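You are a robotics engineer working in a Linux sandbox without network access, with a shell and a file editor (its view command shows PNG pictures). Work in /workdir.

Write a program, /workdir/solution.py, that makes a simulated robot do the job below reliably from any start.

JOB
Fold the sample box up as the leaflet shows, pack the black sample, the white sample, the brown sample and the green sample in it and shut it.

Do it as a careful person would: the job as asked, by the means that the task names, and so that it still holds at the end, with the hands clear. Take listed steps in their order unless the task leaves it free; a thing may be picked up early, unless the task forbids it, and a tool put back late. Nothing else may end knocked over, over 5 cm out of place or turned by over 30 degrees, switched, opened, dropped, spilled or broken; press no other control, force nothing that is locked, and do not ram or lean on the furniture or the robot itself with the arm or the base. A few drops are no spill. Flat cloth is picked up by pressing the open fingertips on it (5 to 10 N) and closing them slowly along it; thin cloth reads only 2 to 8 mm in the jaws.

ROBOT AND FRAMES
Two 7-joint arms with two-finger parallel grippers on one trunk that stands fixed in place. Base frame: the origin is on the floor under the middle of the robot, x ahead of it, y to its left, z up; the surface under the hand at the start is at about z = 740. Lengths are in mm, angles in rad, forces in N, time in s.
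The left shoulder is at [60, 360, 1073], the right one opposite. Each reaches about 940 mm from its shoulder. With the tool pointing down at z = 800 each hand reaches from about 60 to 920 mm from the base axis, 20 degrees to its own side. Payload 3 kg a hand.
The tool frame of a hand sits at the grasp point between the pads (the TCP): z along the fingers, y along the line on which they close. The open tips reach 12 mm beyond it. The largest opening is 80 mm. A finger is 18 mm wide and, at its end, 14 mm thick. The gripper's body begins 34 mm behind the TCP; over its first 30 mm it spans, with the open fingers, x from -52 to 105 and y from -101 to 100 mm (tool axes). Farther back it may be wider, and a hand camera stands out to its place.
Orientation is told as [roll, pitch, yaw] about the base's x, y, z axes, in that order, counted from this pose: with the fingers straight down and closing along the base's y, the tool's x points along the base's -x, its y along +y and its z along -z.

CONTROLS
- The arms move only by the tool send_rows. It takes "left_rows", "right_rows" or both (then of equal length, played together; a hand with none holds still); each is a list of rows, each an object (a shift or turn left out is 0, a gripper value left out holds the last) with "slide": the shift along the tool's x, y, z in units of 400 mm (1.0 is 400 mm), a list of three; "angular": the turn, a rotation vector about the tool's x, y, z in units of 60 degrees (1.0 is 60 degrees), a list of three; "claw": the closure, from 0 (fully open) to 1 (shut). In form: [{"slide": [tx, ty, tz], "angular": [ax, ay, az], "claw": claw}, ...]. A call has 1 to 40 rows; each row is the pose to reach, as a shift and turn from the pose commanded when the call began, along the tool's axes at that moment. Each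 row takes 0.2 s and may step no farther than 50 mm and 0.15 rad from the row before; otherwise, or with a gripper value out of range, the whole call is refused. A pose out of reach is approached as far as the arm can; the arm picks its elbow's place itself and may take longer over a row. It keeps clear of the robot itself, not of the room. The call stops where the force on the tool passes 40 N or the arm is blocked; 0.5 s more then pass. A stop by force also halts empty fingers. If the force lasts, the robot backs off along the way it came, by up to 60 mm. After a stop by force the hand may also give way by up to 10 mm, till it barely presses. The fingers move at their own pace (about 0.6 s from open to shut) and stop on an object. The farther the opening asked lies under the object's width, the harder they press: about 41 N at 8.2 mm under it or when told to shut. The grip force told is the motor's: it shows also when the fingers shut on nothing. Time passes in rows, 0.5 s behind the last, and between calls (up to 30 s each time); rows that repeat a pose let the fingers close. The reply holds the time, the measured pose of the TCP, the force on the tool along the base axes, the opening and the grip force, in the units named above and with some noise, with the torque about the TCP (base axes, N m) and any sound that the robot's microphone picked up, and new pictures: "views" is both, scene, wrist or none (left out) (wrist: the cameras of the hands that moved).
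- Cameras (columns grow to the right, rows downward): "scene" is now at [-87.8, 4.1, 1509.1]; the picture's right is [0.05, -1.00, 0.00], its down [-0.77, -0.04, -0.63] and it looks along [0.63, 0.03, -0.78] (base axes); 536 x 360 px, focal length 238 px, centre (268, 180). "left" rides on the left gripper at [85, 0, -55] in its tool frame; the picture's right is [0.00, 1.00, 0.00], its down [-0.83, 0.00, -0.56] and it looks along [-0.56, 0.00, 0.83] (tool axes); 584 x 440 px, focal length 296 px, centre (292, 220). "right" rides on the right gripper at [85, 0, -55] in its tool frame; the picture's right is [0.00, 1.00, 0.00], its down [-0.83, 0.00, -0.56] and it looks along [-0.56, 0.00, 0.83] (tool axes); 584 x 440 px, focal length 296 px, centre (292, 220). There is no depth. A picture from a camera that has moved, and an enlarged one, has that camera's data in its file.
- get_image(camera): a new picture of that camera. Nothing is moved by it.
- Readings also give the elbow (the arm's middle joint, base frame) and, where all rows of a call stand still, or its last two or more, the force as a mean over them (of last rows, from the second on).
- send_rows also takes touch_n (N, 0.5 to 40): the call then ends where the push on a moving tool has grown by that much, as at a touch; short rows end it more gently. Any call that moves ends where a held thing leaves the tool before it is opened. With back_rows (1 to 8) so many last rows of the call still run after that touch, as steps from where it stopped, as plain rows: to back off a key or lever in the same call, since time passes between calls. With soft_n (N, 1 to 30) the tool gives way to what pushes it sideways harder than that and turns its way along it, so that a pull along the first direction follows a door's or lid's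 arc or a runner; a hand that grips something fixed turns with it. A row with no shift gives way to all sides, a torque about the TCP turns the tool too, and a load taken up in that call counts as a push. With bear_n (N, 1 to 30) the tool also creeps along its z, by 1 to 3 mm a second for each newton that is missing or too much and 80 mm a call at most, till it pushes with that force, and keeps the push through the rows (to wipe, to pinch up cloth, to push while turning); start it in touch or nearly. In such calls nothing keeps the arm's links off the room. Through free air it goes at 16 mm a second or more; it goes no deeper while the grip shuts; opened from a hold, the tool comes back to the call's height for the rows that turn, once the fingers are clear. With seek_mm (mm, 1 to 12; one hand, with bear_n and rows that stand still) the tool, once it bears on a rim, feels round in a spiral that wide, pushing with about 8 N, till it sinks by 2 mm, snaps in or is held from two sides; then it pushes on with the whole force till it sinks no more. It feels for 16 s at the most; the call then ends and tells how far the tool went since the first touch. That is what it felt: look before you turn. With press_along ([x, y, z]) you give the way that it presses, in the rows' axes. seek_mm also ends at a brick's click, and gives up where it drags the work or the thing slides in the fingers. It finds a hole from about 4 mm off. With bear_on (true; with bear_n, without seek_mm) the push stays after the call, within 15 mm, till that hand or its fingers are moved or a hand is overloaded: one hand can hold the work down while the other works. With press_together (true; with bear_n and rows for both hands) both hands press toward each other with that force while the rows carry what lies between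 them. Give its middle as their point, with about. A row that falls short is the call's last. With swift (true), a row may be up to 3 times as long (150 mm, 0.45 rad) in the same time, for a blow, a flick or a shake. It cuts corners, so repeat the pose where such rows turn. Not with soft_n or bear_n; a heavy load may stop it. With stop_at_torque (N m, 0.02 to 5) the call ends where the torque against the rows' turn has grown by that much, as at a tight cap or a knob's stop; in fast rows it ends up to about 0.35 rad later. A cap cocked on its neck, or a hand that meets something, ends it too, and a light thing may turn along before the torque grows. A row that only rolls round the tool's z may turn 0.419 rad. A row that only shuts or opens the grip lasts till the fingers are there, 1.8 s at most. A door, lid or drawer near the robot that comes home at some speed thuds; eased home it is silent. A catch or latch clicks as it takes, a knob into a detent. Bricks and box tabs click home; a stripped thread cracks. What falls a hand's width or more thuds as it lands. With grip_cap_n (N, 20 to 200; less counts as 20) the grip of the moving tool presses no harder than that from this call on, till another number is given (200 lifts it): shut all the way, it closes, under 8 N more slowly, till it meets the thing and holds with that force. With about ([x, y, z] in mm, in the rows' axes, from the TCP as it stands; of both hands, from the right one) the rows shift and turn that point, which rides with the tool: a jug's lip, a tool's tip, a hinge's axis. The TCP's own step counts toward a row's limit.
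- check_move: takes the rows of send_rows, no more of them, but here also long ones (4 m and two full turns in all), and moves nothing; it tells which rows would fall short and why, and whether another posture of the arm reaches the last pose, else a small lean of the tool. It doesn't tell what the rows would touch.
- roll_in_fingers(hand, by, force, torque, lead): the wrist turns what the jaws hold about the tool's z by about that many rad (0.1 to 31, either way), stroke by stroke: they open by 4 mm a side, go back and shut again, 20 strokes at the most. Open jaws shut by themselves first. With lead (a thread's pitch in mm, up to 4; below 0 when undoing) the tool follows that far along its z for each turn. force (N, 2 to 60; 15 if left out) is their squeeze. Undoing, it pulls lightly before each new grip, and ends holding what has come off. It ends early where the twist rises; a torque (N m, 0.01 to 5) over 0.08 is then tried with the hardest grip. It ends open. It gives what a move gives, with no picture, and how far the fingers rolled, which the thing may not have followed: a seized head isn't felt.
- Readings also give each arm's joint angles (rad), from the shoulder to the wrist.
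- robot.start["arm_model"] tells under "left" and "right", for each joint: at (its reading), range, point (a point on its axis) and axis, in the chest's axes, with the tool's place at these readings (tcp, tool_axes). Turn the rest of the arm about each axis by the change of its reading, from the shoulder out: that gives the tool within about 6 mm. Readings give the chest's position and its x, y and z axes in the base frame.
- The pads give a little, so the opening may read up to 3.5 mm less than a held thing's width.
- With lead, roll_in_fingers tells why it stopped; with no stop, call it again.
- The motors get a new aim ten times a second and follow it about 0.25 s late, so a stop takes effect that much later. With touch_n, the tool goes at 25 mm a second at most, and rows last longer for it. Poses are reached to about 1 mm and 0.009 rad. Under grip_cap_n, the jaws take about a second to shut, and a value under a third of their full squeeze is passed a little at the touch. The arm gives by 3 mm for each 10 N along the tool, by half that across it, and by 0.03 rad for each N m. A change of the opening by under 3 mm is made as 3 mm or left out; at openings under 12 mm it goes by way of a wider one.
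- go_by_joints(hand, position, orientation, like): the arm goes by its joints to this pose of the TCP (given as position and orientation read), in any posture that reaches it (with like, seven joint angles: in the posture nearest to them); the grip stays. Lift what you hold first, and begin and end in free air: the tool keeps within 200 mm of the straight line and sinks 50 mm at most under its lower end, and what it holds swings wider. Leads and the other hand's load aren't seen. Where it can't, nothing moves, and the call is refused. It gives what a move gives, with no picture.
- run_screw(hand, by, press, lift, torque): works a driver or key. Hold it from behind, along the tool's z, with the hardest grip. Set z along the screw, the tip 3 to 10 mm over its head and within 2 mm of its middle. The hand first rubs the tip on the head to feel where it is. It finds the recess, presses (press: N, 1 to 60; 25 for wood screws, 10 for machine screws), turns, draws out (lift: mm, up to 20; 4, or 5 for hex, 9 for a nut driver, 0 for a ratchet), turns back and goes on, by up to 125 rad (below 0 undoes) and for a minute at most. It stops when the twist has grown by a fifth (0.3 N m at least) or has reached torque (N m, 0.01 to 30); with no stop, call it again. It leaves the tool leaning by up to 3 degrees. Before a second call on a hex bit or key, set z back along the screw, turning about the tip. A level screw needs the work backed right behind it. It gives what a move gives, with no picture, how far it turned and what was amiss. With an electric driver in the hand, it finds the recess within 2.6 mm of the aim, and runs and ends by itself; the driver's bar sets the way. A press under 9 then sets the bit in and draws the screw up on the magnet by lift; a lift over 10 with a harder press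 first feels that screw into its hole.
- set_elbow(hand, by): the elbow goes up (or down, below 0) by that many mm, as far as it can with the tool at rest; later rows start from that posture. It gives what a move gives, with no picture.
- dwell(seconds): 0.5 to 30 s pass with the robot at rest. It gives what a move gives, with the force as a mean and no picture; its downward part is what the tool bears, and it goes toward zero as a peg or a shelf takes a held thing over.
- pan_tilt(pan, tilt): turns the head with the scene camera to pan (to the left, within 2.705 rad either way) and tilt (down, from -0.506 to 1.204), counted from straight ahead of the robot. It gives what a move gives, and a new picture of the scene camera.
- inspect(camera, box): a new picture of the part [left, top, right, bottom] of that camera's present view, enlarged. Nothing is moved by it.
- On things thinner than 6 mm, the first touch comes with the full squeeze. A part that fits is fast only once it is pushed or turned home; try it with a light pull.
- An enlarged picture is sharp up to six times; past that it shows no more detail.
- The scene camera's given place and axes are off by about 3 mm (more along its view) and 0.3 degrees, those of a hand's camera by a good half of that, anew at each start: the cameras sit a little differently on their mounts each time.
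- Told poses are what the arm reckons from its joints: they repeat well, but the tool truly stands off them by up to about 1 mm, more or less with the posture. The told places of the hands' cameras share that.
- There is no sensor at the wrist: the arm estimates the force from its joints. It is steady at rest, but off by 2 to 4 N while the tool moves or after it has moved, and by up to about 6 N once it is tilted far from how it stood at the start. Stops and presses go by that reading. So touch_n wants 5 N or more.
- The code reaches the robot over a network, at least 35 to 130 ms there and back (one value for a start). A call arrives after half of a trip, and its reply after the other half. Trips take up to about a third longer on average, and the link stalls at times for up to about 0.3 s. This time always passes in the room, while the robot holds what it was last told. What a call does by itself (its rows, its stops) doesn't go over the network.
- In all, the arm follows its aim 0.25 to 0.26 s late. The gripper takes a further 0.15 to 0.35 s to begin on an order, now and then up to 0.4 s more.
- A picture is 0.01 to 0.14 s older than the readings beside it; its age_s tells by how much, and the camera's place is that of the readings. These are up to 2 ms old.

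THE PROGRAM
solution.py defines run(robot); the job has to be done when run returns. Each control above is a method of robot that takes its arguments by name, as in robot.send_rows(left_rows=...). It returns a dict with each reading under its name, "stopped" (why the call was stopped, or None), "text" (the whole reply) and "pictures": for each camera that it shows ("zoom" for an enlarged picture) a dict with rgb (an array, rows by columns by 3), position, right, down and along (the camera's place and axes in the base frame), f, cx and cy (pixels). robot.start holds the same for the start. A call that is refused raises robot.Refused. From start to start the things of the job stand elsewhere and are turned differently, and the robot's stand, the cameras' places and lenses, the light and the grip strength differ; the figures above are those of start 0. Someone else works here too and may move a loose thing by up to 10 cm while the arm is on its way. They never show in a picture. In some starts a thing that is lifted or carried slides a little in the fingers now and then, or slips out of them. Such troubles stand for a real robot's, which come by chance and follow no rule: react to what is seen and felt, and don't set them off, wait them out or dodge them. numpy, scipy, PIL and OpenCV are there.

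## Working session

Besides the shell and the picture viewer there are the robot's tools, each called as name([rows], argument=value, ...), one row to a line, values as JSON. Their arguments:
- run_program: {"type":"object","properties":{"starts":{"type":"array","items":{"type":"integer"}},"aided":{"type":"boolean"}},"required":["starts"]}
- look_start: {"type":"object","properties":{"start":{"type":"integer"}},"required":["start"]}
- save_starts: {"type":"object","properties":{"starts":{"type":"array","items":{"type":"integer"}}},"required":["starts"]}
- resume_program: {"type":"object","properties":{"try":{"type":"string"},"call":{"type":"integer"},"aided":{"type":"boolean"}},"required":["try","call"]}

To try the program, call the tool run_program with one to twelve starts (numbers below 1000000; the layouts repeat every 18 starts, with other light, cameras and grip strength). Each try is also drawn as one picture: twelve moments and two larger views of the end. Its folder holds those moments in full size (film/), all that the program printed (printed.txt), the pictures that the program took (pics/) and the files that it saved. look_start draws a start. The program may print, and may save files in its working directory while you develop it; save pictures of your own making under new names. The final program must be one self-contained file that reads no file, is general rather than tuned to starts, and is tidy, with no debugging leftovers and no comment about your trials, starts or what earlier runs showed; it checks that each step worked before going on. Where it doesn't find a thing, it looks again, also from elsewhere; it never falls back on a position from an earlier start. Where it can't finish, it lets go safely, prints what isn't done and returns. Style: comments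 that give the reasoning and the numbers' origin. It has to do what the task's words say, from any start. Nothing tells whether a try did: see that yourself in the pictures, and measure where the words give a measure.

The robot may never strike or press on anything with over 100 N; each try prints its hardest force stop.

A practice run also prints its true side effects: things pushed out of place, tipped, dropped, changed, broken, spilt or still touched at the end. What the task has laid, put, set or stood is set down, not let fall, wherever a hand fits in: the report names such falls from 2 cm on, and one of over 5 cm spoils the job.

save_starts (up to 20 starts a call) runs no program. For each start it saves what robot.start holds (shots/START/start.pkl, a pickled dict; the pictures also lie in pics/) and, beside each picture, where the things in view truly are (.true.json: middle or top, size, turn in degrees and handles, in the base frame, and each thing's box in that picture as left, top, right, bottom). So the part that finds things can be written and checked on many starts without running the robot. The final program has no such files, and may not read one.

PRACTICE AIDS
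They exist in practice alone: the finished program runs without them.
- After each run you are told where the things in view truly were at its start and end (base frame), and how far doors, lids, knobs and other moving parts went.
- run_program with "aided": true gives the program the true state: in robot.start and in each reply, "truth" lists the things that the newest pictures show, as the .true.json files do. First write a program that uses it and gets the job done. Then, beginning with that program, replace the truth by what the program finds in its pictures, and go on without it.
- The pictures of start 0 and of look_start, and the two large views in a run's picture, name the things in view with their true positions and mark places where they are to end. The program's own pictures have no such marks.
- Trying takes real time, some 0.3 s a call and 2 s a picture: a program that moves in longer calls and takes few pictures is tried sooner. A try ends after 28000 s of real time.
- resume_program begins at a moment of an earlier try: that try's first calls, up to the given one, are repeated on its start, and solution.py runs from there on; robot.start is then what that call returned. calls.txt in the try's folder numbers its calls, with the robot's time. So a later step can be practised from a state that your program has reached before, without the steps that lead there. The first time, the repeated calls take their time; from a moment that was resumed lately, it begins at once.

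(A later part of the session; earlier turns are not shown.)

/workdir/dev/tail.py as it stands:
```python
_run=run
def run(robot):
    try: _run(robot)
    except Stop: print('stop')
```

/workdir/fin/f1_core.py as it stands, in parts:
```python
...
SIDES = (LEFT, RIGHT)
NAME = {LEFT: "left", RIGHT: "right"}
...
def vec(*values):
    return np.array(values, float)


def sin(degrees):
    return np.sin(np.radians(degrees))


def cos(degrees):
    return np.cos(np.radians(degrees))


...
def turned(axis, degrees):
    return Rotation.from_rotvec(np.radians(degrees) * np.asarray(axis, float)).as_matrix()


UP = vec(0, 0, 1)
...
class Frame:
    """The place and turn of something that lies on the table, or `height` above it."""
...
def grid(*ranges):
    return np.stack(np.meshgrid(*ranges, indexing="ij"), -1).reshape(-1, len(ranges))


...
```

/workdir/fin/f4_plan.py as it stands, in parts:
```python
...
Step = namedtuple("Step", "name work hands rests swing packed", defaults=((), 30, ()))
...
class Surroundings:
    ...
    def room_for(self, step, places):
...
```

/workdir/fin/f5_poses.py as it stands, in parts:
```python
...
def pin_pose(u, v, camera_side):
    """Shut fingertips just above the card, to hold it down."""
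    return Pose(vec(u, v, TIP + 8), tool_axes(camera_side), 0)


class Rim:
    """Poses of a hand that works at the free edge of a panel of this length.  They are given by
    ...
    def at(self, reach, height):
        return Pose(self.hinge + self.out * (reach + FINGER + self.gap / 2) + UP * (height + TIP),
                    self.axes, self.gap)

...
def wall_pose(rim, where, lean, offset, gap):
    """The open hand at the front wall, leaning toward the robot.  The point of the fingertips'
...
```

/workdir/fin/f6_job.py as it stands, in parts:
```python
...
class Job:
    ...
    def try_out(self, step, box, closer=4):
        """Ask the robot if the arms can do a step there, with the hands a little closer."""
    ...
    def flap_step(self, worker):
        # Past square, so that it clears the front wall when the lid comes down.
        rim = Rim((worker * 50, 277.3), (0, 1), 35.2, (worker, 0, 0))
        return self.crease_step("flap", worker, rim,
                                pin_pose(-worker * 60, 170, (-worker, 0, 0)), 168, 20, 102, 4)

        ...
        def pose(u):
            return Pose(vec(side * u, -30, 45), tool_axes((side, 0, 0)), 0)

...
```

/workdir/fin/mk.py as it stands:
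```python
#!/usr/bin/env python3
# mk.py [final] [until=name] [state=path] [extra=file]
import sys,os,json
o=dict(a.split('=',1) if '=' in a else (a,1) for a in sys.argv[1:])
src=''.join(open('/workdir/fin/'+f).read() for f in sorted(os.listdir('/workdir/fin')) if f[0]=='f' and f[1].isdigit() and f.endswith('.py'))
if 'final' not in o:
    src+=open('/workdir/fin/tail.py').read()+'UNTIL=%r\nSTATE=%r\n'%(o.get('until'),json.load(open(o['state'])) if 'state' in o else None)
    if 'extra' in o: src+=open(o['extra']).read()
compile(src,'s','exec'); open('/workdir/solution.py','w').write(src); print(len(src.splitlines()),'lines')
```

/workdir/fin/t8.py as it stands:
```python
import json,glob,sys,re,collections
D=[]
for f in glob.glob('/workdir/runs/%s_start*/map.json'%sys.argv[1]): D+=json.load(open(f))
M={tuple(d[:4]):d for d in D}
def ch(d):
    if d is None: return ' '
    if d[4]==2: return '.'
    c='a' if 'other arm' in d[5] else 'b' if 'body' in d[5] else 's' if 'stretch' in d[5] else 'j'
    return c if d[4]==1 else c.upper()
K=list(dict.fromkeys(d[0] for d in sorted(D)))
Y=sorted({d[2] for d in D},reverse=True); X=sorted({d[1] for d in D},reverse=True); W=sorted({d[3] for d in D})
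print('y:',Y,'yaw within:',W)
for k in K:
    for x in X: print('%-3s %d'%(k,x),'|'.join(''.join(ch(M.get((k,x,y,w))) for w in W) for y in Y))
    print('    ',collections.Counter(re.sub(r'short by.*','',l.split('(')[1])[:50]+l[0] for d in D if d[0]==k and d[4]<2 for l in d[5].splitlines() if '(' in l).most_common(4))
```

```bash
cd /workdir/fin; python3 t8.py 063 | head -120
```

```text
y: [280, 200, 120, 40, -40] yaw within: [-118, -104, -90, -76, -62]
eL  570 ..   |...A.|....A|.....|a.A..
eL  510 .... |....A|..A..|.aA..|...A.
eL  450 ..   |..   |..   |..aA.|.....
eL  390 .    |     |     |.   A|.A...
     [('row 9: the arm would meet the other arm; l', 6), ('row 8: the arm would meet the other arm; l', 6), ('row 7: the arm would meet the other arm; l', 1)]
eR  570 a    |..   |...  |....a|.....
eR  510 ..   |.... |.....|.....|...a.
eR  450 ...  |.....|....a|.....|.....
eR  390 .... |.....|...aA|...A.|.   .
     [('row 9: the arm would meet the other arm; r', 5), ('row 7: the arm would meet the other arm; r', 1), ('row 4: the arm would meet the other arm; l', 1)]
fL  570      |     |     |     |     
fL  510      |     |     |    .|    .
fL  450 AA   |AAa  |  a..|   a.|   ..
fL  390 AA.  |Aa.. |A....| ....|  ...
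     [('row 5: the arm would meet the other arm; r', 5), ('row 6: the arm would meet the other arm; l', 4), ('row 5: the arm would meet the other arm; l', 3), ('row 7: the arm would meet the other arm; l', 2)]
fR  570      |     |     |     |     
fR  510      |     |     |.    |.    
fR  450      |.    |.    |..   |A.   
fR  390 .    |.    |..   |A..  |.A.. 
     [('row 5: the arm would meet the other arm; l', 2), ('row 6: the arm would meet the other arm; l', 1)]
lid 570      |     |     |     |     
lid 510 ..   |..   |...  | ..  |  .. 
lid 450 ..   |...  |.... | ... | ....
lid 390 ..   |...  | ..  |  .  |  .. 
     []
rL  570      |...A |A..AA|a.AAA|.aAAA
rL  510      |   AA|aA.AA|..aaA|.a.AA
rL  450      |    A|  AAA|.a..A|....A
rL  390      |     |    A|    A|.   a
     [('row 10: the arm would meet the other arm; l', 15), ('row 4: the arm would meet the other arm; l', 6), ('row 9: the arm would meet the other arm; l', 6), ('row 4: the arm would meet the other arm; r', 4)]
rR  570     .|AAA.a|AAaa.|AAa..|AAAa.
rR  510 AAA.a|AA...|AAa..|AA.a.|Aaa.a
rR  450 AAa..|AAa..|Aa.a.|A...a|Aa.AA
rR  390 A   .|A   .|A   .|A   .|a    
     [('row 10: the arm would meet the other arm; r', 29), ('row 4: the arm would meet the other arm; r', 13), ('row 4: the arm would meet the other arm; l', 6), ('row 5: the arm would meet the other arm; l', 6)]
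sL  570 ..   |.....|....A|.....|..A..
sL  510 .... |....A|.....|.....|.....
sL  450 .....|.....|.....|...A.|.....
sL  390 ...J |...  |...J |....A|.....
     [('row 8: the arm would meet the other arm; l', 4), ('row 6: joint 4 at its end l', 2), ('row 4: the arm would meet the other arm; l', 1)]
sR  570 .... |.....|.....|.....|.....
sR  510 .....|.....|.....|.....|.....
sR  450 .....|.....|.....|.....|.....
sR  390 .....|.....|.....|.....|.....
     []
wL  570      |     |     |     |     
wL  510      |.    |..   |...  | ... 
wL  450 .    |..   |...  |...A |a....
wL  390 ..   |...  |...a |....A|.A...
     [('row 8: the arm would meet the other arm; l', 5)]
wR  570      |     |     |     |     
wR  510 .    |..   |...  | ... |  ...
wR  450 ..   |...  |.... |.....| ....
wR  390 ...  |.... |.....|.....|.....
     []
```

```bash
cd /workdir/fin; cat > x2.py <<'EOF'
def CUSTOM(job,P):
    A=job.eyes.around; y0=job.eyes.box.place[1]
    part=int(np.argmin(np.abs(np.array([21,182,85,-12])-y0)))
    A.leaflet=Frame(2000,2000,0); A.board=Frame(2000,2000,0); A.samples={}; A.edge=Frame(0,0,0)
    def tilt(pose,deg,way):
        way=vec(*way,0)/np.linalg.norm(way)
        return pose._replace(axes=turned(np.cross(UP,way),deg)@pose.axes)
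    def roll(w,u,deg,way):
        rim = Rim((w * u, -81.5), (0, -1), 90.8, (w, 0, 0), 32)
        pin = tilt(pin_pose(-w * 55, 40, (-w * sin(35), cos(35), 0)),deg,(-w*way[0],way[1]))
        poses = [rim.at(rim.length - 20, 1), rim.at(rim.length + 10, 1), rim.at(55, 48),
                 wall_pose(rim, (2.5, 26), 35, -16, 32), wall_pose(rim, (2.2, 21.5), 0, -18, 37),
                 wall_pose(rim, (2, 12), -8, -5, 10)]
        return Step("front wall", None, {w: poses, -w: [pin]}, [(w * 18, -150, 0)])
    def flap(w,deg):
        s=job.flap_step(w); s.hands[-w][0]=tilt(s.hands[-w][0],deg,(-w,-0.3)); return s
    S={}
    for w in SIDES:
        n=NAME[w][0].upper()
        S['a'+n]=roll(w,24,7,(sin(35),cos(35))); S['b'+n]=roll(w,24,12,(sin(35),cos(35))); S['f'+n]=flap(w,14)
    out=[]
    G=grid((390,450,510,570),(-40,40,120,200,280),(-118,-104,-90,-76,-62))
    for pl in G[part::4]:
        for k,st in S.items():
            if A.room_for(st,pl[None])[0]<5: continue
            t=job.try_out(st,Frame(*pl),5); r=2
            if 'short' in t:
                t0=job.try_out(st,Frame(*pl),0); r=0 if 'short' in t0 else 1
                if not r: t=t0
            out.append((k,*pl.tolist(),r,t))
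    json.dump(out,open('map.json','w'))
EOF
./mk.py extra=x2.py
```

```text
1814 lines
```

run_program(starts=[1,2,3,12], aided=true)

```text
start 1: the program ran to its end; ended at 60 s after 125 calls; force stops 0; side effects: none; picture: runs/064_start1/film.png
truly, at the start (base frame, mm): sample box middle [475.0, 21.0, 741.0], turned -78.0 degrees; sample middle [615.0, -318.0, 762.0], turned 73.0 degrees; sample box inside top [477.0, 21.0, 743.0], turned -78.0 degrees; sample middle [541.0, -292.0, 762.0], turned 66.0 degrees; sample middle [468.0, -265.0, 762.0], turned 68.0 degrees; sample middle [395.0, -239.0, 762.0], turned 75.0 degrees; sample board middle [505.0, -279.0, 746.0], turned 70.0 degrees; sample box left side middle [449.0, 142.0, 741.0], turned to 0.0 degrees (shut 90.0, open 0.0); sample box back wall middle [576.0, 43.0, 741.0], turned to -0.0 degrees (shut 90.0, open 0.0); sample box left back ear middle [550.0, 163.0, 741.0], turned to 0.0 degrees (shut 90.0, open 0.0); sample box front wall middle [374.0, 0.0, 741.0], turned to -0.0 degrees (shut 90.0, open 0.0); sample box wall top middle [350.0, -6.0, 741.0], turned to -0.0 degrees (shut 90.0, open 0.0); sample box left front ear middle [346.0, 119.0, 741.0], turned to -0.0 degrees (shut 90.0, open 0.0); sample box right side middle [501.0, -99.0, 741.0], turned to 0.0 degrees (shut 90.0, open 0.0); sample box inner wall middle [326.0, -11.0, 741.0], turned to 0.0 degrees (shut 90.0, open 0.0); sample box right back ear middle [601.0, -78.0, 741.0], turned to 0.0 degrees (shut 90.0, open 0.0)
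truly, at the end (base frame, mm): sample box middle [475.0, 21.0, 741.0], turned -78.0 degrees; sample middle [615.0, -318.0, 762.0], turned 73.0 degrees; sample box inside top [477.0, 21.0, 743.0], turned -78.0 degrees; sample middle [541.0, -292.0, 762.0], turned 66.0 degrees; sample middle [468.0, -265.0, 762.0], turned 68.0 degrees; sample middle [395.0, -239.0, 762.0], turned 75.0 degrees; sample board middle [505.0, -279.0, 746.0], turned 70.0 degrees; box leaflet middle [765.0, 418.0, 873.0], turned -90.0 degrees
truly, parts that move: sample box left side turns from 90 (shut) to 0 (open) degrees: 0 at the start, 0 to 0 on the way, 0 at the end; sample box back wall turns from 90 (shut) to 0 (open) degrees: -0 at the start, -0 to -0 on the way, -0 at the end; sample box left back ear turns from 90 (shut) to 0 (open) degrees: 0 at the start, 0 to 0 on the way, 0 at the end; sample box front wall turns from 90 (shut) to 0 (open) degrees: -0 at the start, -0 to -0 on the way, -0 at the end; sample box wall top turns from 90 (shut) to 0 (open) degrees: -0 at the start, -0 to -0 on the way, -0 at the end; sample box left front ear turns from 90 (shut) to 0 (open) degrees: -0 at the start, -0 to -0 on the way, -0 at the end; sample box right side turns from 90 (shut) to 0 (open) degrees: 0 at the start, 0 to 0 on the way, 0 at the end; sample box inner wall turns from 90 (shut) to 0 (open) degrees: 0 at the start, 0 to 0 on the way, 0 at the end

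start 2: the program ran to its end; ended at 49 s after 129 calls; force stops 0; side effects: none; picture: runs/064_start2/film.png
truly, at the start (base frame, mm): sample box middle [479.0, 182.0, 741.0], turned -101.0 degrees; sample middle [340.0, -150.0, 762.0], turned -81.0 degrees; sample box inside top [481.0, 181.0, 743.0], turned -101.0 degrees; sample middle [417.0, -143.0, 762.0], turned -88.0 degrees; sample middle [495.0, -135.0, 762.0], turned -86.0 degrees; sample middle [573.0, -128.0, 762.0], turned -79.0 degrees; sample box left back ear middle [604.0, 282.0, 741.0], turned to 0.0 degrees (shut 90.0, open 0.0); sample box left side middle [503.0, 302.0, 741.0], turned to 0.0 degrees (shut 90.0, open 0.0); sample box back wall middle [581.0, 161.0, 741.0], turned to -0.0 degrees (shut 90.0, open 0.0); sample box left lid wing middle [702.0, 253.0, 741.0], turned to 0.0 degrees (shut 90.0, open 0.0); sample box lid middle [677.0, 142.0, 741.0], turned to 0.0 degrees (shut 90.0, open 0.0); sample box left front ear middle [400.0, 323.0, 741.0], turned to -0.0 degrees (shut 90.0, open 0.0); sample box front wall middle [378.0, 202.0, 741.0], turned to -0.0 degrees (shut 90.0, open 0.0); sample box wall top middle [354.0, 207.0, 741.0], turned to -0.0 degrees (shut 90.0, open 0.0); sample box right back ear middle [556.0, 41.0, 741.0], turned to 0.0 degrees (shut 90.0, open 0.0); sample box lid flap middle [768.0, 124.0, 741.0], turned to 0.0 degrees (shut 90.0, open 0.0)
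truly, at the end (base frame, mm): sample box middle [479.0, 182.0, 741.0], turned -101.0 degrees; sample middle [340.0, -150.0, 762.0], turned -81.0 degrees; sample box inside top [481.0, 181.0, 743.0], turned -101.0 degrees; sample middle [417.0, -143.0, 762.0], turned -88.0 degrees; sample middle [495.0, -135.0, 762.0], turned -86.0 degrees; sample middle [573.0, -128.0, 762.0], turned -79.0 degrees; sample box left front ear middle [400.0, 323.0, 741.0], turned to -0.0 degrees (shut 90.0, open 0.0); sample box left side middle [503.0, 302.0, 741.0], turned to 0.0 degrees (shut 90.0, open 0.0); box leaflet middle [755.0, 552.0, 873.0], turned -109.0 degrees; sample box left back ear middle [604.0, 282.0, 741.0], turned to 0.0 degrees (shut 90.0, open 0.0); sample box inner wall middle [330.0, 211.0, 741.0], turned to 0.0 degrees (shut 90.0, open 0.0); sample box wall top middle [354.0, 207.0, 741.0], turned to -0.0 degrees (shut 90.0, open 0.0); sample box front wall middle [378.0, 202.0, 741.0], turned to -0.0 degrees (shut 90.0, open 0.0); drop cloth middle [779.0, -389.0, 765.0], its own corners [[858.0, -486.0, 747.0], [811.0, -392.0, 741.0], [860.0, -312.0, 780.0], [696.0, -386.0, 743.0]], 16% lying open
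truly, parts that move: sample box left back ear turns from 90 (shut) to 0 (open) degrees: 0 at the start, 0 to 0 on the way, 0 at the end; sample box left side turns from 90 (shut) to 0 (open) degrees: 0 at the start, 0 to 0 on the way, 0 at the end; sample box back wall turns from 90 (shut) to 0 (open) degrees: -0 at the start, -0 to -0 on the way, -0 at the end; sample box left lid wing turns from 90 (shut) to 0 (open) degrees: 0 at the start, 0 to 0 on the way, 0 at the end; sample box lid turns from 90 (shut) to 0 (open) degrees: 0 at the start, 0 to 0 on the way, 0 at the end; sample box left front ear turns from 90 (shut) to 0 (open) degrees: -0 at the start, -0 to -0 on the way, -0 at the end; sample box front wall turns from 90 (shut) to 0 (open) degrees: -0 at the start, -0 to -0 on the way, -0 at the end; sample box wall top turns from 90 (shut) to 0 (open) degrees: -0 at the start, -0 to -0 on the way, -0 at the end

start 3: the program ran to its end; ended at 58 s after 132 calls; force stops 0; side effects: none; picture: runs/064_start3/film.png
truly, at the start (base frame, mm): sample box middle [504.0, 85.0, 741.0], turned -96.0 degrees; sample middle [681.0, -192.0, 762.0], turned 82.0 degrees; sample box inside top [505.0, 85.0, 743.0], turned -96.0 degrees; sample middle [605.0, -178.0, 762.0], turned 75.0 degrees; sample middle [528.0, -163.0, 762.0], turned 77.0 degrees; sample middle [452.0, -148.0, 762.0], turned 84.0 degrees; sample box left back ear middle [618.0, 197.0, 741.0], turned to 0.0 degrees (shut 90.0, open 0.0); sample box left side middle [516.0, 208.0, 741.0], turned to 0.0 degrees (shut 90.0, open 0.0); sample box back wall middle [606.0, 75.0, 741.0], turned to -0.0 degrees (shut 90.0, open 0.0); sample board middle [567.0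, -170.0, 746.0], turned 79.0 degrees; sample box left lid wing middle [718.0, 178.0, 741.0], turned to 0.0 degrees (shut 90.0, open 0.0); sample box lid middle [704.0, 65.0, 741.0], turned to 0.0 degrees (shut 90.0, open 0.0); sample box left front ear middle [411.0, 218.0, 741.0], turned to -0.0 degrees (shut 90.0, open 0.0); sample box front wall middle [401.0, 95.0, 741.0], turned to -0.0 degrees (shut 90.0, open 0.0); sample box wall top middle [376.0, 97.0, 741.0], turned to -0.0 degrees (shut 90.0, open 0.0); sample box right back ear middle [594.0, -47.0, 741.0], turned to 0.0 degrees (shut 90.0, open 0.0)
truly, at the end (base frame, mm): sample box middle [504.0, 85.0, 741.0], turned -96.0 degrees; sample middle [681.0, -192.0, 762.0], turned 82.0 degrees; sample box inside top [505.0, 85.0, 743.0], turned -96.0 degrees; sample middle [605.0, -178.0, 762.0], turned 75.0 degrees; sample middle [528.0, -163.0, 762.0], turned 77.0 degrees; sample middle [452.0, -148.0, 762.0], turned 84.0 degrees; box leaflet middle [728.0, 483.0, 873.0], turned -81.0 degrees; sample box left front ear middle [411.0, 218.0, 741.0], turned to -0.0 degrees (shut 90.0, open 0.0); sample box left side middle [516.0, 208.0, 741.0], turned to 0.0 degrees (shut 90.0, open 0.0)
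truly, parts that move: sample box left back ear turns from 90 (shut) to 0 (open) degrees: 0 at the start, 0 to 0 on the way, 0 at the end; sample box left side turns from 90 (shut) to 0 (open) degrees: 0 at the start, 0 to 0 on the way, 0 at the end; sample box back wall turns from 90 (shut) to 0 (open) degrees: -0 at the start, -0 to -0 on the way, -0 at the end; sample box left lid wing turns from 90 (shut) to 0 (open) degrees: 0 at the start, 0 to 0 on the way, 0 at the end; sample box lid turns from 90 (shut) to 0 (open) degrees: 0 at the start, 0 to 0 on the way, 0 at the end; sample box left front ear turns from 90 (shut) to 0 (open) degrees: -0 at the start, -0 to -0 on the way, -0 at the end; sample box front wall turns from 90 (shut) to 0 (open) degrees: -0 at the start, -0 to -0 on the way, -0 at the end; sample box wall top turns from 90 (shut) to 0 (open) degrees: -0 at the start, -0 to -0 on the way, -0 at the end

start 12: the program ran to its end; ended at 51 s after 124 calls; force stops 0; side effects: none; picture: runs/064_start12/film.png
truly, at the start (base frame, mm): sample box middle [401.0, -12.0, 741.0], turned -84.0 degrees; sample middle [394.0, -269.0, 762.0], turned -78.0 degrees; sample box inside top [403.0, -11.0, 743.0], turned -84.0 degrees; sample middle [471.0, -257.0, 762.0], turned -85.0 degrees; sample middle [548.0, -245.0, 762.0], turned -83.0 degrees; sample middle [625.0, -233.0, 762.0], turned -76.0 degrees; sample board middle [510.0, -251.0, 746.0], turned -81.0 degrees; sample box left side middle [389.0, 111.0, 741.0], turned to 0.0 degrees (shut 90.0, open 0.0); sample box right side middle [413.0, -134.0, 741.0], turned to 0.0 degrees (shut 90.0, open 0.0); sample box back wall middle [504.0, -1.0, 741.0], turned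 to -0.0 degrees (shut 90.0, open 0.0); sample box right back ear middle [515.0, -124.0, 741.0], turned to 0.0 degrees (shut 90.0, open 0.0); sample box left back ear middle [491.0, 121.0, 741.0], turned to 0.0 degrees (shut 90.0, open 0.0); sample box front wall middle [298.0, -22.0, 741.0], turned to -0.0 degrees (shut 90.0, open 0.0); sample box left front ear middle [284.0, 101.0, 741.0], turned to 0.0 degrees (shut 90.0, open 0.0); sample box right front ear middle [308.0, -144.0, 741.0], turned to 0.0 degrees (shut 90.0, open 0.0); sample box wall top middle [273.0, -24.0, 741.0], turned to -0.0 degrees (shut 90.0, open 0.0)
truly, at the end (base frame, mm): sample box middle [401.0, -12.0, 741.0], turned -84.0 degrees; sample middle [394.0, -269.0, 762.0], turned -78.0 degrees; sample box inside top [403.0, -11.0, 743.0], turned -84.0 degrees; sample middle [471.0, -257.0, 762.0], turned -85.0 degrees; sample middle [548.0, -245.0, 762.0], turned -83.0 degrees; sample middle [625.0, -233.0, 762.0], turned -76.0 degrees; sample board middle [510.0, -251.0, 746.0], turned -81.0 degrees; box leaflet middle [750.0, 383.0, 873.0], turned -95.0 degrees; drop cloth middle [779.0, -539.0, 765.0], its own corners [[858.0, -636.0, 747.0], [811.0, -542.0, 741.0], [860.0, -462.0, 780.0], [696.0, -536.0, 743.0]], 16% lying open
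truly, parts that move: sample box left side turns from 90 (shut) to 0 (open) degrees: 0 at the start, 0 to 0 on the way, 0 at the end; sample box right side turns from 90 (shut) to 0 (open) degrees: 0 at the start, 0 to 0 on the way, 0 at the end; sample box back wall turns from 90 (shut) to 0 (open) degrees: -0 at the start, -0 to -0 on the way, -0 at the end; sample box right back ear turns from 90 (shut) to 0 (open) degrees: 0 at the start, 0 to 0 on the way, 0 at the end; sample box left back ear turns from 90 (shut) to 0 (open) degrees: 0 at the start, 0 to 0 on the way, 0 at the end; sample box front wall turns from 90 (shut) to 0 (open) degrees: -0 at the start, -0 to -0 on the way, -0 at the end; sample box left front ear turns from 90 (shut) to 0 (open) degrees: 0 at the start, 0 to 0 on the way, 0 at the end; sample box right front ear turns from 90 (shut) to 0 (open) degrees: 0 at the start, 0 to 0 on the way, 0 at the end
```

```bash
cd /workdir/fin; python3 t8.py 064
```

```text
y: [280, 200, 120, 40, -40] yaw within: [-118, -104, -90, -76, -62]
aL  570 .    |...  |A..AA|...AA|...AA
aL  510      |   AA|.a..A|....A|...AA
aL  450      |    A|  AaA|....A|....A
aL  390      |     |    A|    A|.   a
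     [('row 10: the arm would meet the other arm; l', 16), ('row 4: the arm would meet the other arm; l', 7), ('row 4: the arm would meet the other arm; r', 1)]
aR  570    ..|AAa..|AA...|AA...|AA...
aR  510 AAA..|AA...|AA...|A....|A..a.
aR  450 AA...|AA...|A....|A....|A....
aR  390 A   .|B   .|A   .|a   .|.    
     [('row 10: the arm would meet the other arm; r', 16), ('row 4: the arm would meet the other arm; r', 11), ('row 4: the arm would meet the other arm; l', 6), ('row 5: the arm would meet the other arm; l', 4)]
bL  570 .    |...  |A..aA|...aA|...AA
bL  510      |   .A|....A|....A|...AA
bL  450      |    A|  ..a|....A|....A
bL  390      |     |    A|    a|.   a
     [('row 10: the arm would meet the other arm; l', 10), ('row 11: the arm would meet the other arm; l', 7), ('row 4: the arm would meet the other arm; l', 2), ('row 4: the arm would meet the other arm; r', 1)]
bR  570    ..|AAa..|AA...|AA...|Aa...
bR  510 AA...|Aa...|AA...|A....|A....
bR  450 AA...|AA...|A....|A....|A....
bR  390 A   .|B   .|A   .|a   .|.    
     [('row 4: the arm would meet the other arm; r', 12), ('row 11: the arm would meet the other arm; r', 7), ('row 10: the arm would meet the other arm; r', 7), ('row 4: the arm would meet the other arm; l', 6)]
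fL  570      |     |     |     |     
fL  510      |     |     |    .|    .
fL  450 ...  |.... |  ...|   ..|   ..
fL  390 .... |.....|.....| ....|  ...
     []
fR  570      |     |     |     |     
fR  510      |     |     |.    |.    
fR  450      |.    |.    |..   |..   
fR  390 .    |.    |..   |...  |.... 
     []
```

```bash
cd /workdir/runs; sed -n '/#196 /,/#206 /p' 060_start0/log.txt | cut -c1-330 | head -24; echo; sed -n '/#374 /,/#390 /p' 060_start12/log.txt | cut -c1-250 | head -30; sed -n '/#24 /,/#37 /p' 060_start12/log.txt | cut -c1-250 | head -24
```

```text
  #196 406 send_ 4 {'touch_n': 16} R(17.2,-74.0,43.6) F(0,-0,6) w28.5 STOP stopped in row 4 (right hand): the held thing left the tool; the commanded pose is now the measured one 
  #197 407 send_ 1 {'touch_n': 16} R(17.0,-74.3,40.4) F(0,-0,12) w28.3  
  #198 408 send_ 3 {'touch_n': 16} R(17.8,-69.5,36.5) F(-1,0,6) w31.7  
  #199 410 send_ 5 {'touch_n': 16} R(18.2,-65.7,33.9) F(0,2,4) w37.4  right hand out of reach, approached as far as the arm can: row 3 (row 3: the arm would meet the other arm; short by 3.0 mm and 0.105 rad)
  #200 411 send_ 4 {'touch_n': 16} R(18.0,-66.1,33.8) F(0,1,4) w32.5  right hand out of reach, approached as far as the arm can: row 1 (row 1: the arm would meet the other arm; short by 3.0 mm and 0.105 rad)
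PRINT #200 Trouble with the front wall: a hand cannot reach its place
  #201 412 send_ 4  L(-54.4,40.3,26.6) F(0,1,-1) w0.0  
  #202 414 send_ 4  L(-55.4,40.5,89.9) F(2,-1,0) w0.0  
  #203 415 send_ 3  R(18.3,-67.1,46.7) F(-1,0,0) w32.5  right hand out of reach, approached as far as the arm can: row 1 (row 1: the arm would meet the other arm; short by 4.0 mm and 0.0 rad)
PRINT #203 Trouble with the front wall: a hand cannot reach its place
  #204 416 send_ 3  R(17.9,-66.8,48.3) F(-1,-1,-1) w32.5  right hand out of reach, approached as far as the arm can: row 1 (row 1: the arm would meet the other arm; short by 14.0 mm and 0.0 rad)
PRINT #204 Trouble with the front wall: a hand cannot reach its place
  #205 416 send_ 3  R(17.9,-66.8,48.2) F(-1,-1,-0) w32.5  right hand out of reach, approached as far as the arm can: row 1 (row 1: the arm would meet the other arm; short by 14.0 mm and 0.0 rad)
PRINT #205 Trouble with the front wall: a hand cannot reach its place
  #206 417 send_ 3  R(18.0,-66.8,48.2) F(-1,-1,-1) w32.5  right hand out of reach, approached as far as the arm can: row 1 (row 1: the arm would meet the other arm; short by 14.0 mm and 0.0 rad)

STEP #374 t=684 green sample ['right'] room 58 elbows (-33,552,1320) (-26,-535,1335)
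  #375 687 send_ 9  R(212.3,224.9,149.4) F(-1,-3,-1) w61.8  
  #377 688 send_ 3  R(213.9,225.6,61.5) F(-2,-2,-1) w61.8  
  #378 690 send_ 8 {'touch_n': 10} R(214.3,226.0,26.4) F(-3,0,0) w61.8  
  #379 692 send_ 3 {'grip_cap_n': 200} R(214.1,226.2,26.4) F(-2,1,1) w45.1  
  #380 694 send_ 3  R(214.1,225.7,69.4) F(-1,-1,-3) w45.1  
  #381 696 send_ 9  R(39.9,47.2,69.7) F(-2,-0,-3) w45.0  
  #382 700 send_ 16 {'touch_n': 6} R(40.1,42.6,17.2) F(2,-3,5) w45.0 STOP stopped in row 16 (right hand): the force on the tool changed by as much as was asked; the commanded pose now  
  #383 701 send_ 3  R(40.1,42.7,17.3) F(-1,-1,0) w50.1 STOP stopped in row 1 (right hand): the force on the tool passed its limit at 40 N (the readings are from after the 
PRINT #383 Trouble with the green sample: stopped in row 1 (right hand): the force on the tool passed its limit at 40 N (the readings are from after the stop); the commanded pose is now the measured one
  #384 702 send_ 4  R(40.6,42.8,90.4) F(-2,-2,-1) w50.1  
  #385 706 send_ 12  R(524.4,-16.2,189.5) F(-2,-1,-1) w0.0  
  #386 708 go_by  {'hand': 'right'} L(-593.0,54.4,189.3) F(1,0,0) w0.0 R(525.8,-17.5,190.0) F(-1,-1,-0) w0.0  
 LOOK #387 p103 share (0.86) (384.0,-34.5,-86.4) err (-1.0,-0.5,-0.4) fw 91/89, wt 80/79, iw 99/100, flap 101/102, ls 88/90, lfe 90/90, lbe 90/89, lw 58/58, rs 88/89, rfe 90/90, rbe 90/89, rw 56/56 cpu 0.1
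 AROUND p106 leaflet (754,380,-94) (750,383,-95) board (504,-252,-80) edge (238,100,0) samples gr(427,-72,-86) (2) cpu 0.7
STEP #390 t=708 green sample ['right'] room 59 elbows (-33,552,1320) (-25,-534,1336)
STEP #24 t=42 left side ['left', 'right'] room 84 elbows (-25,533,1336) (-24,-534,1336)
  #25 47 send_ 16  L(-137.6,-17.2,93.1) F(1,-0,-1) w0.0 R(69.5,19.2,93.0) F(-2,-1,-1) w0.0  
 LOOK #28 p16 share (1.00) (400.1,-12.5,-84.6) err (-0.9,-0.5,-0.6)  cpu 0.2
  #29 48 send_ 2  R(69.5,18.5,64.7) F(-1,-2,0) w0.0  
  #30 51 send_ 9 {'touch_n': 12} R(69.6,19.1,23.4) F(-1,-2,-0) w0.0  
  #31 52 send_ 6  R(69.6,19.1,16.0) F(-1,-1,0) w0.0  
  #32 53 send_ 7 {'bear_n': 28, 'bear_on': True} R(70.1,19.4,15.3) F(-2,0,0) w0.0 STOP stopped in row 2 (right hand): the force on the tool passed its limit at 40 N (the readings are from after the 
PRINT #32 Trouble with the left side: stopped in row 2 (right hand): the force on the tool passed its limit at 40 N (the readings are from after the stop); the commanded pose is now the measured one
  #33 55 send_ 4  R(70.6,19.7,89.4) F(-1,-1,-1) w0.0  
  #34 59 send_ 16  L(-570.3,53.0,189.0) F(1,0,0) w0.0 R(545.1,-52.1,189.4) F(-3,-1,-2) w0.0  
 LOOK #35 p17 share (1.00) (399.8,-12.2,-84.5) err (-1.2,-1.2,-0.5)  cpu 0.1
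 AROUND p19 leaflet (752,380,-94) (750,383,-95) board (504,-248,-82) edge (238,100,0) samples bl(393,-270,-79) wh(470,-258,-86) br(546,-247,-83) gr(621,-233,-77) (2,1,3,4) cpu 0.6
STEP #37 t=59 left side ['left', 'right'] room 84 elbows (-30,542,1329) (-24,-532,1338)
```

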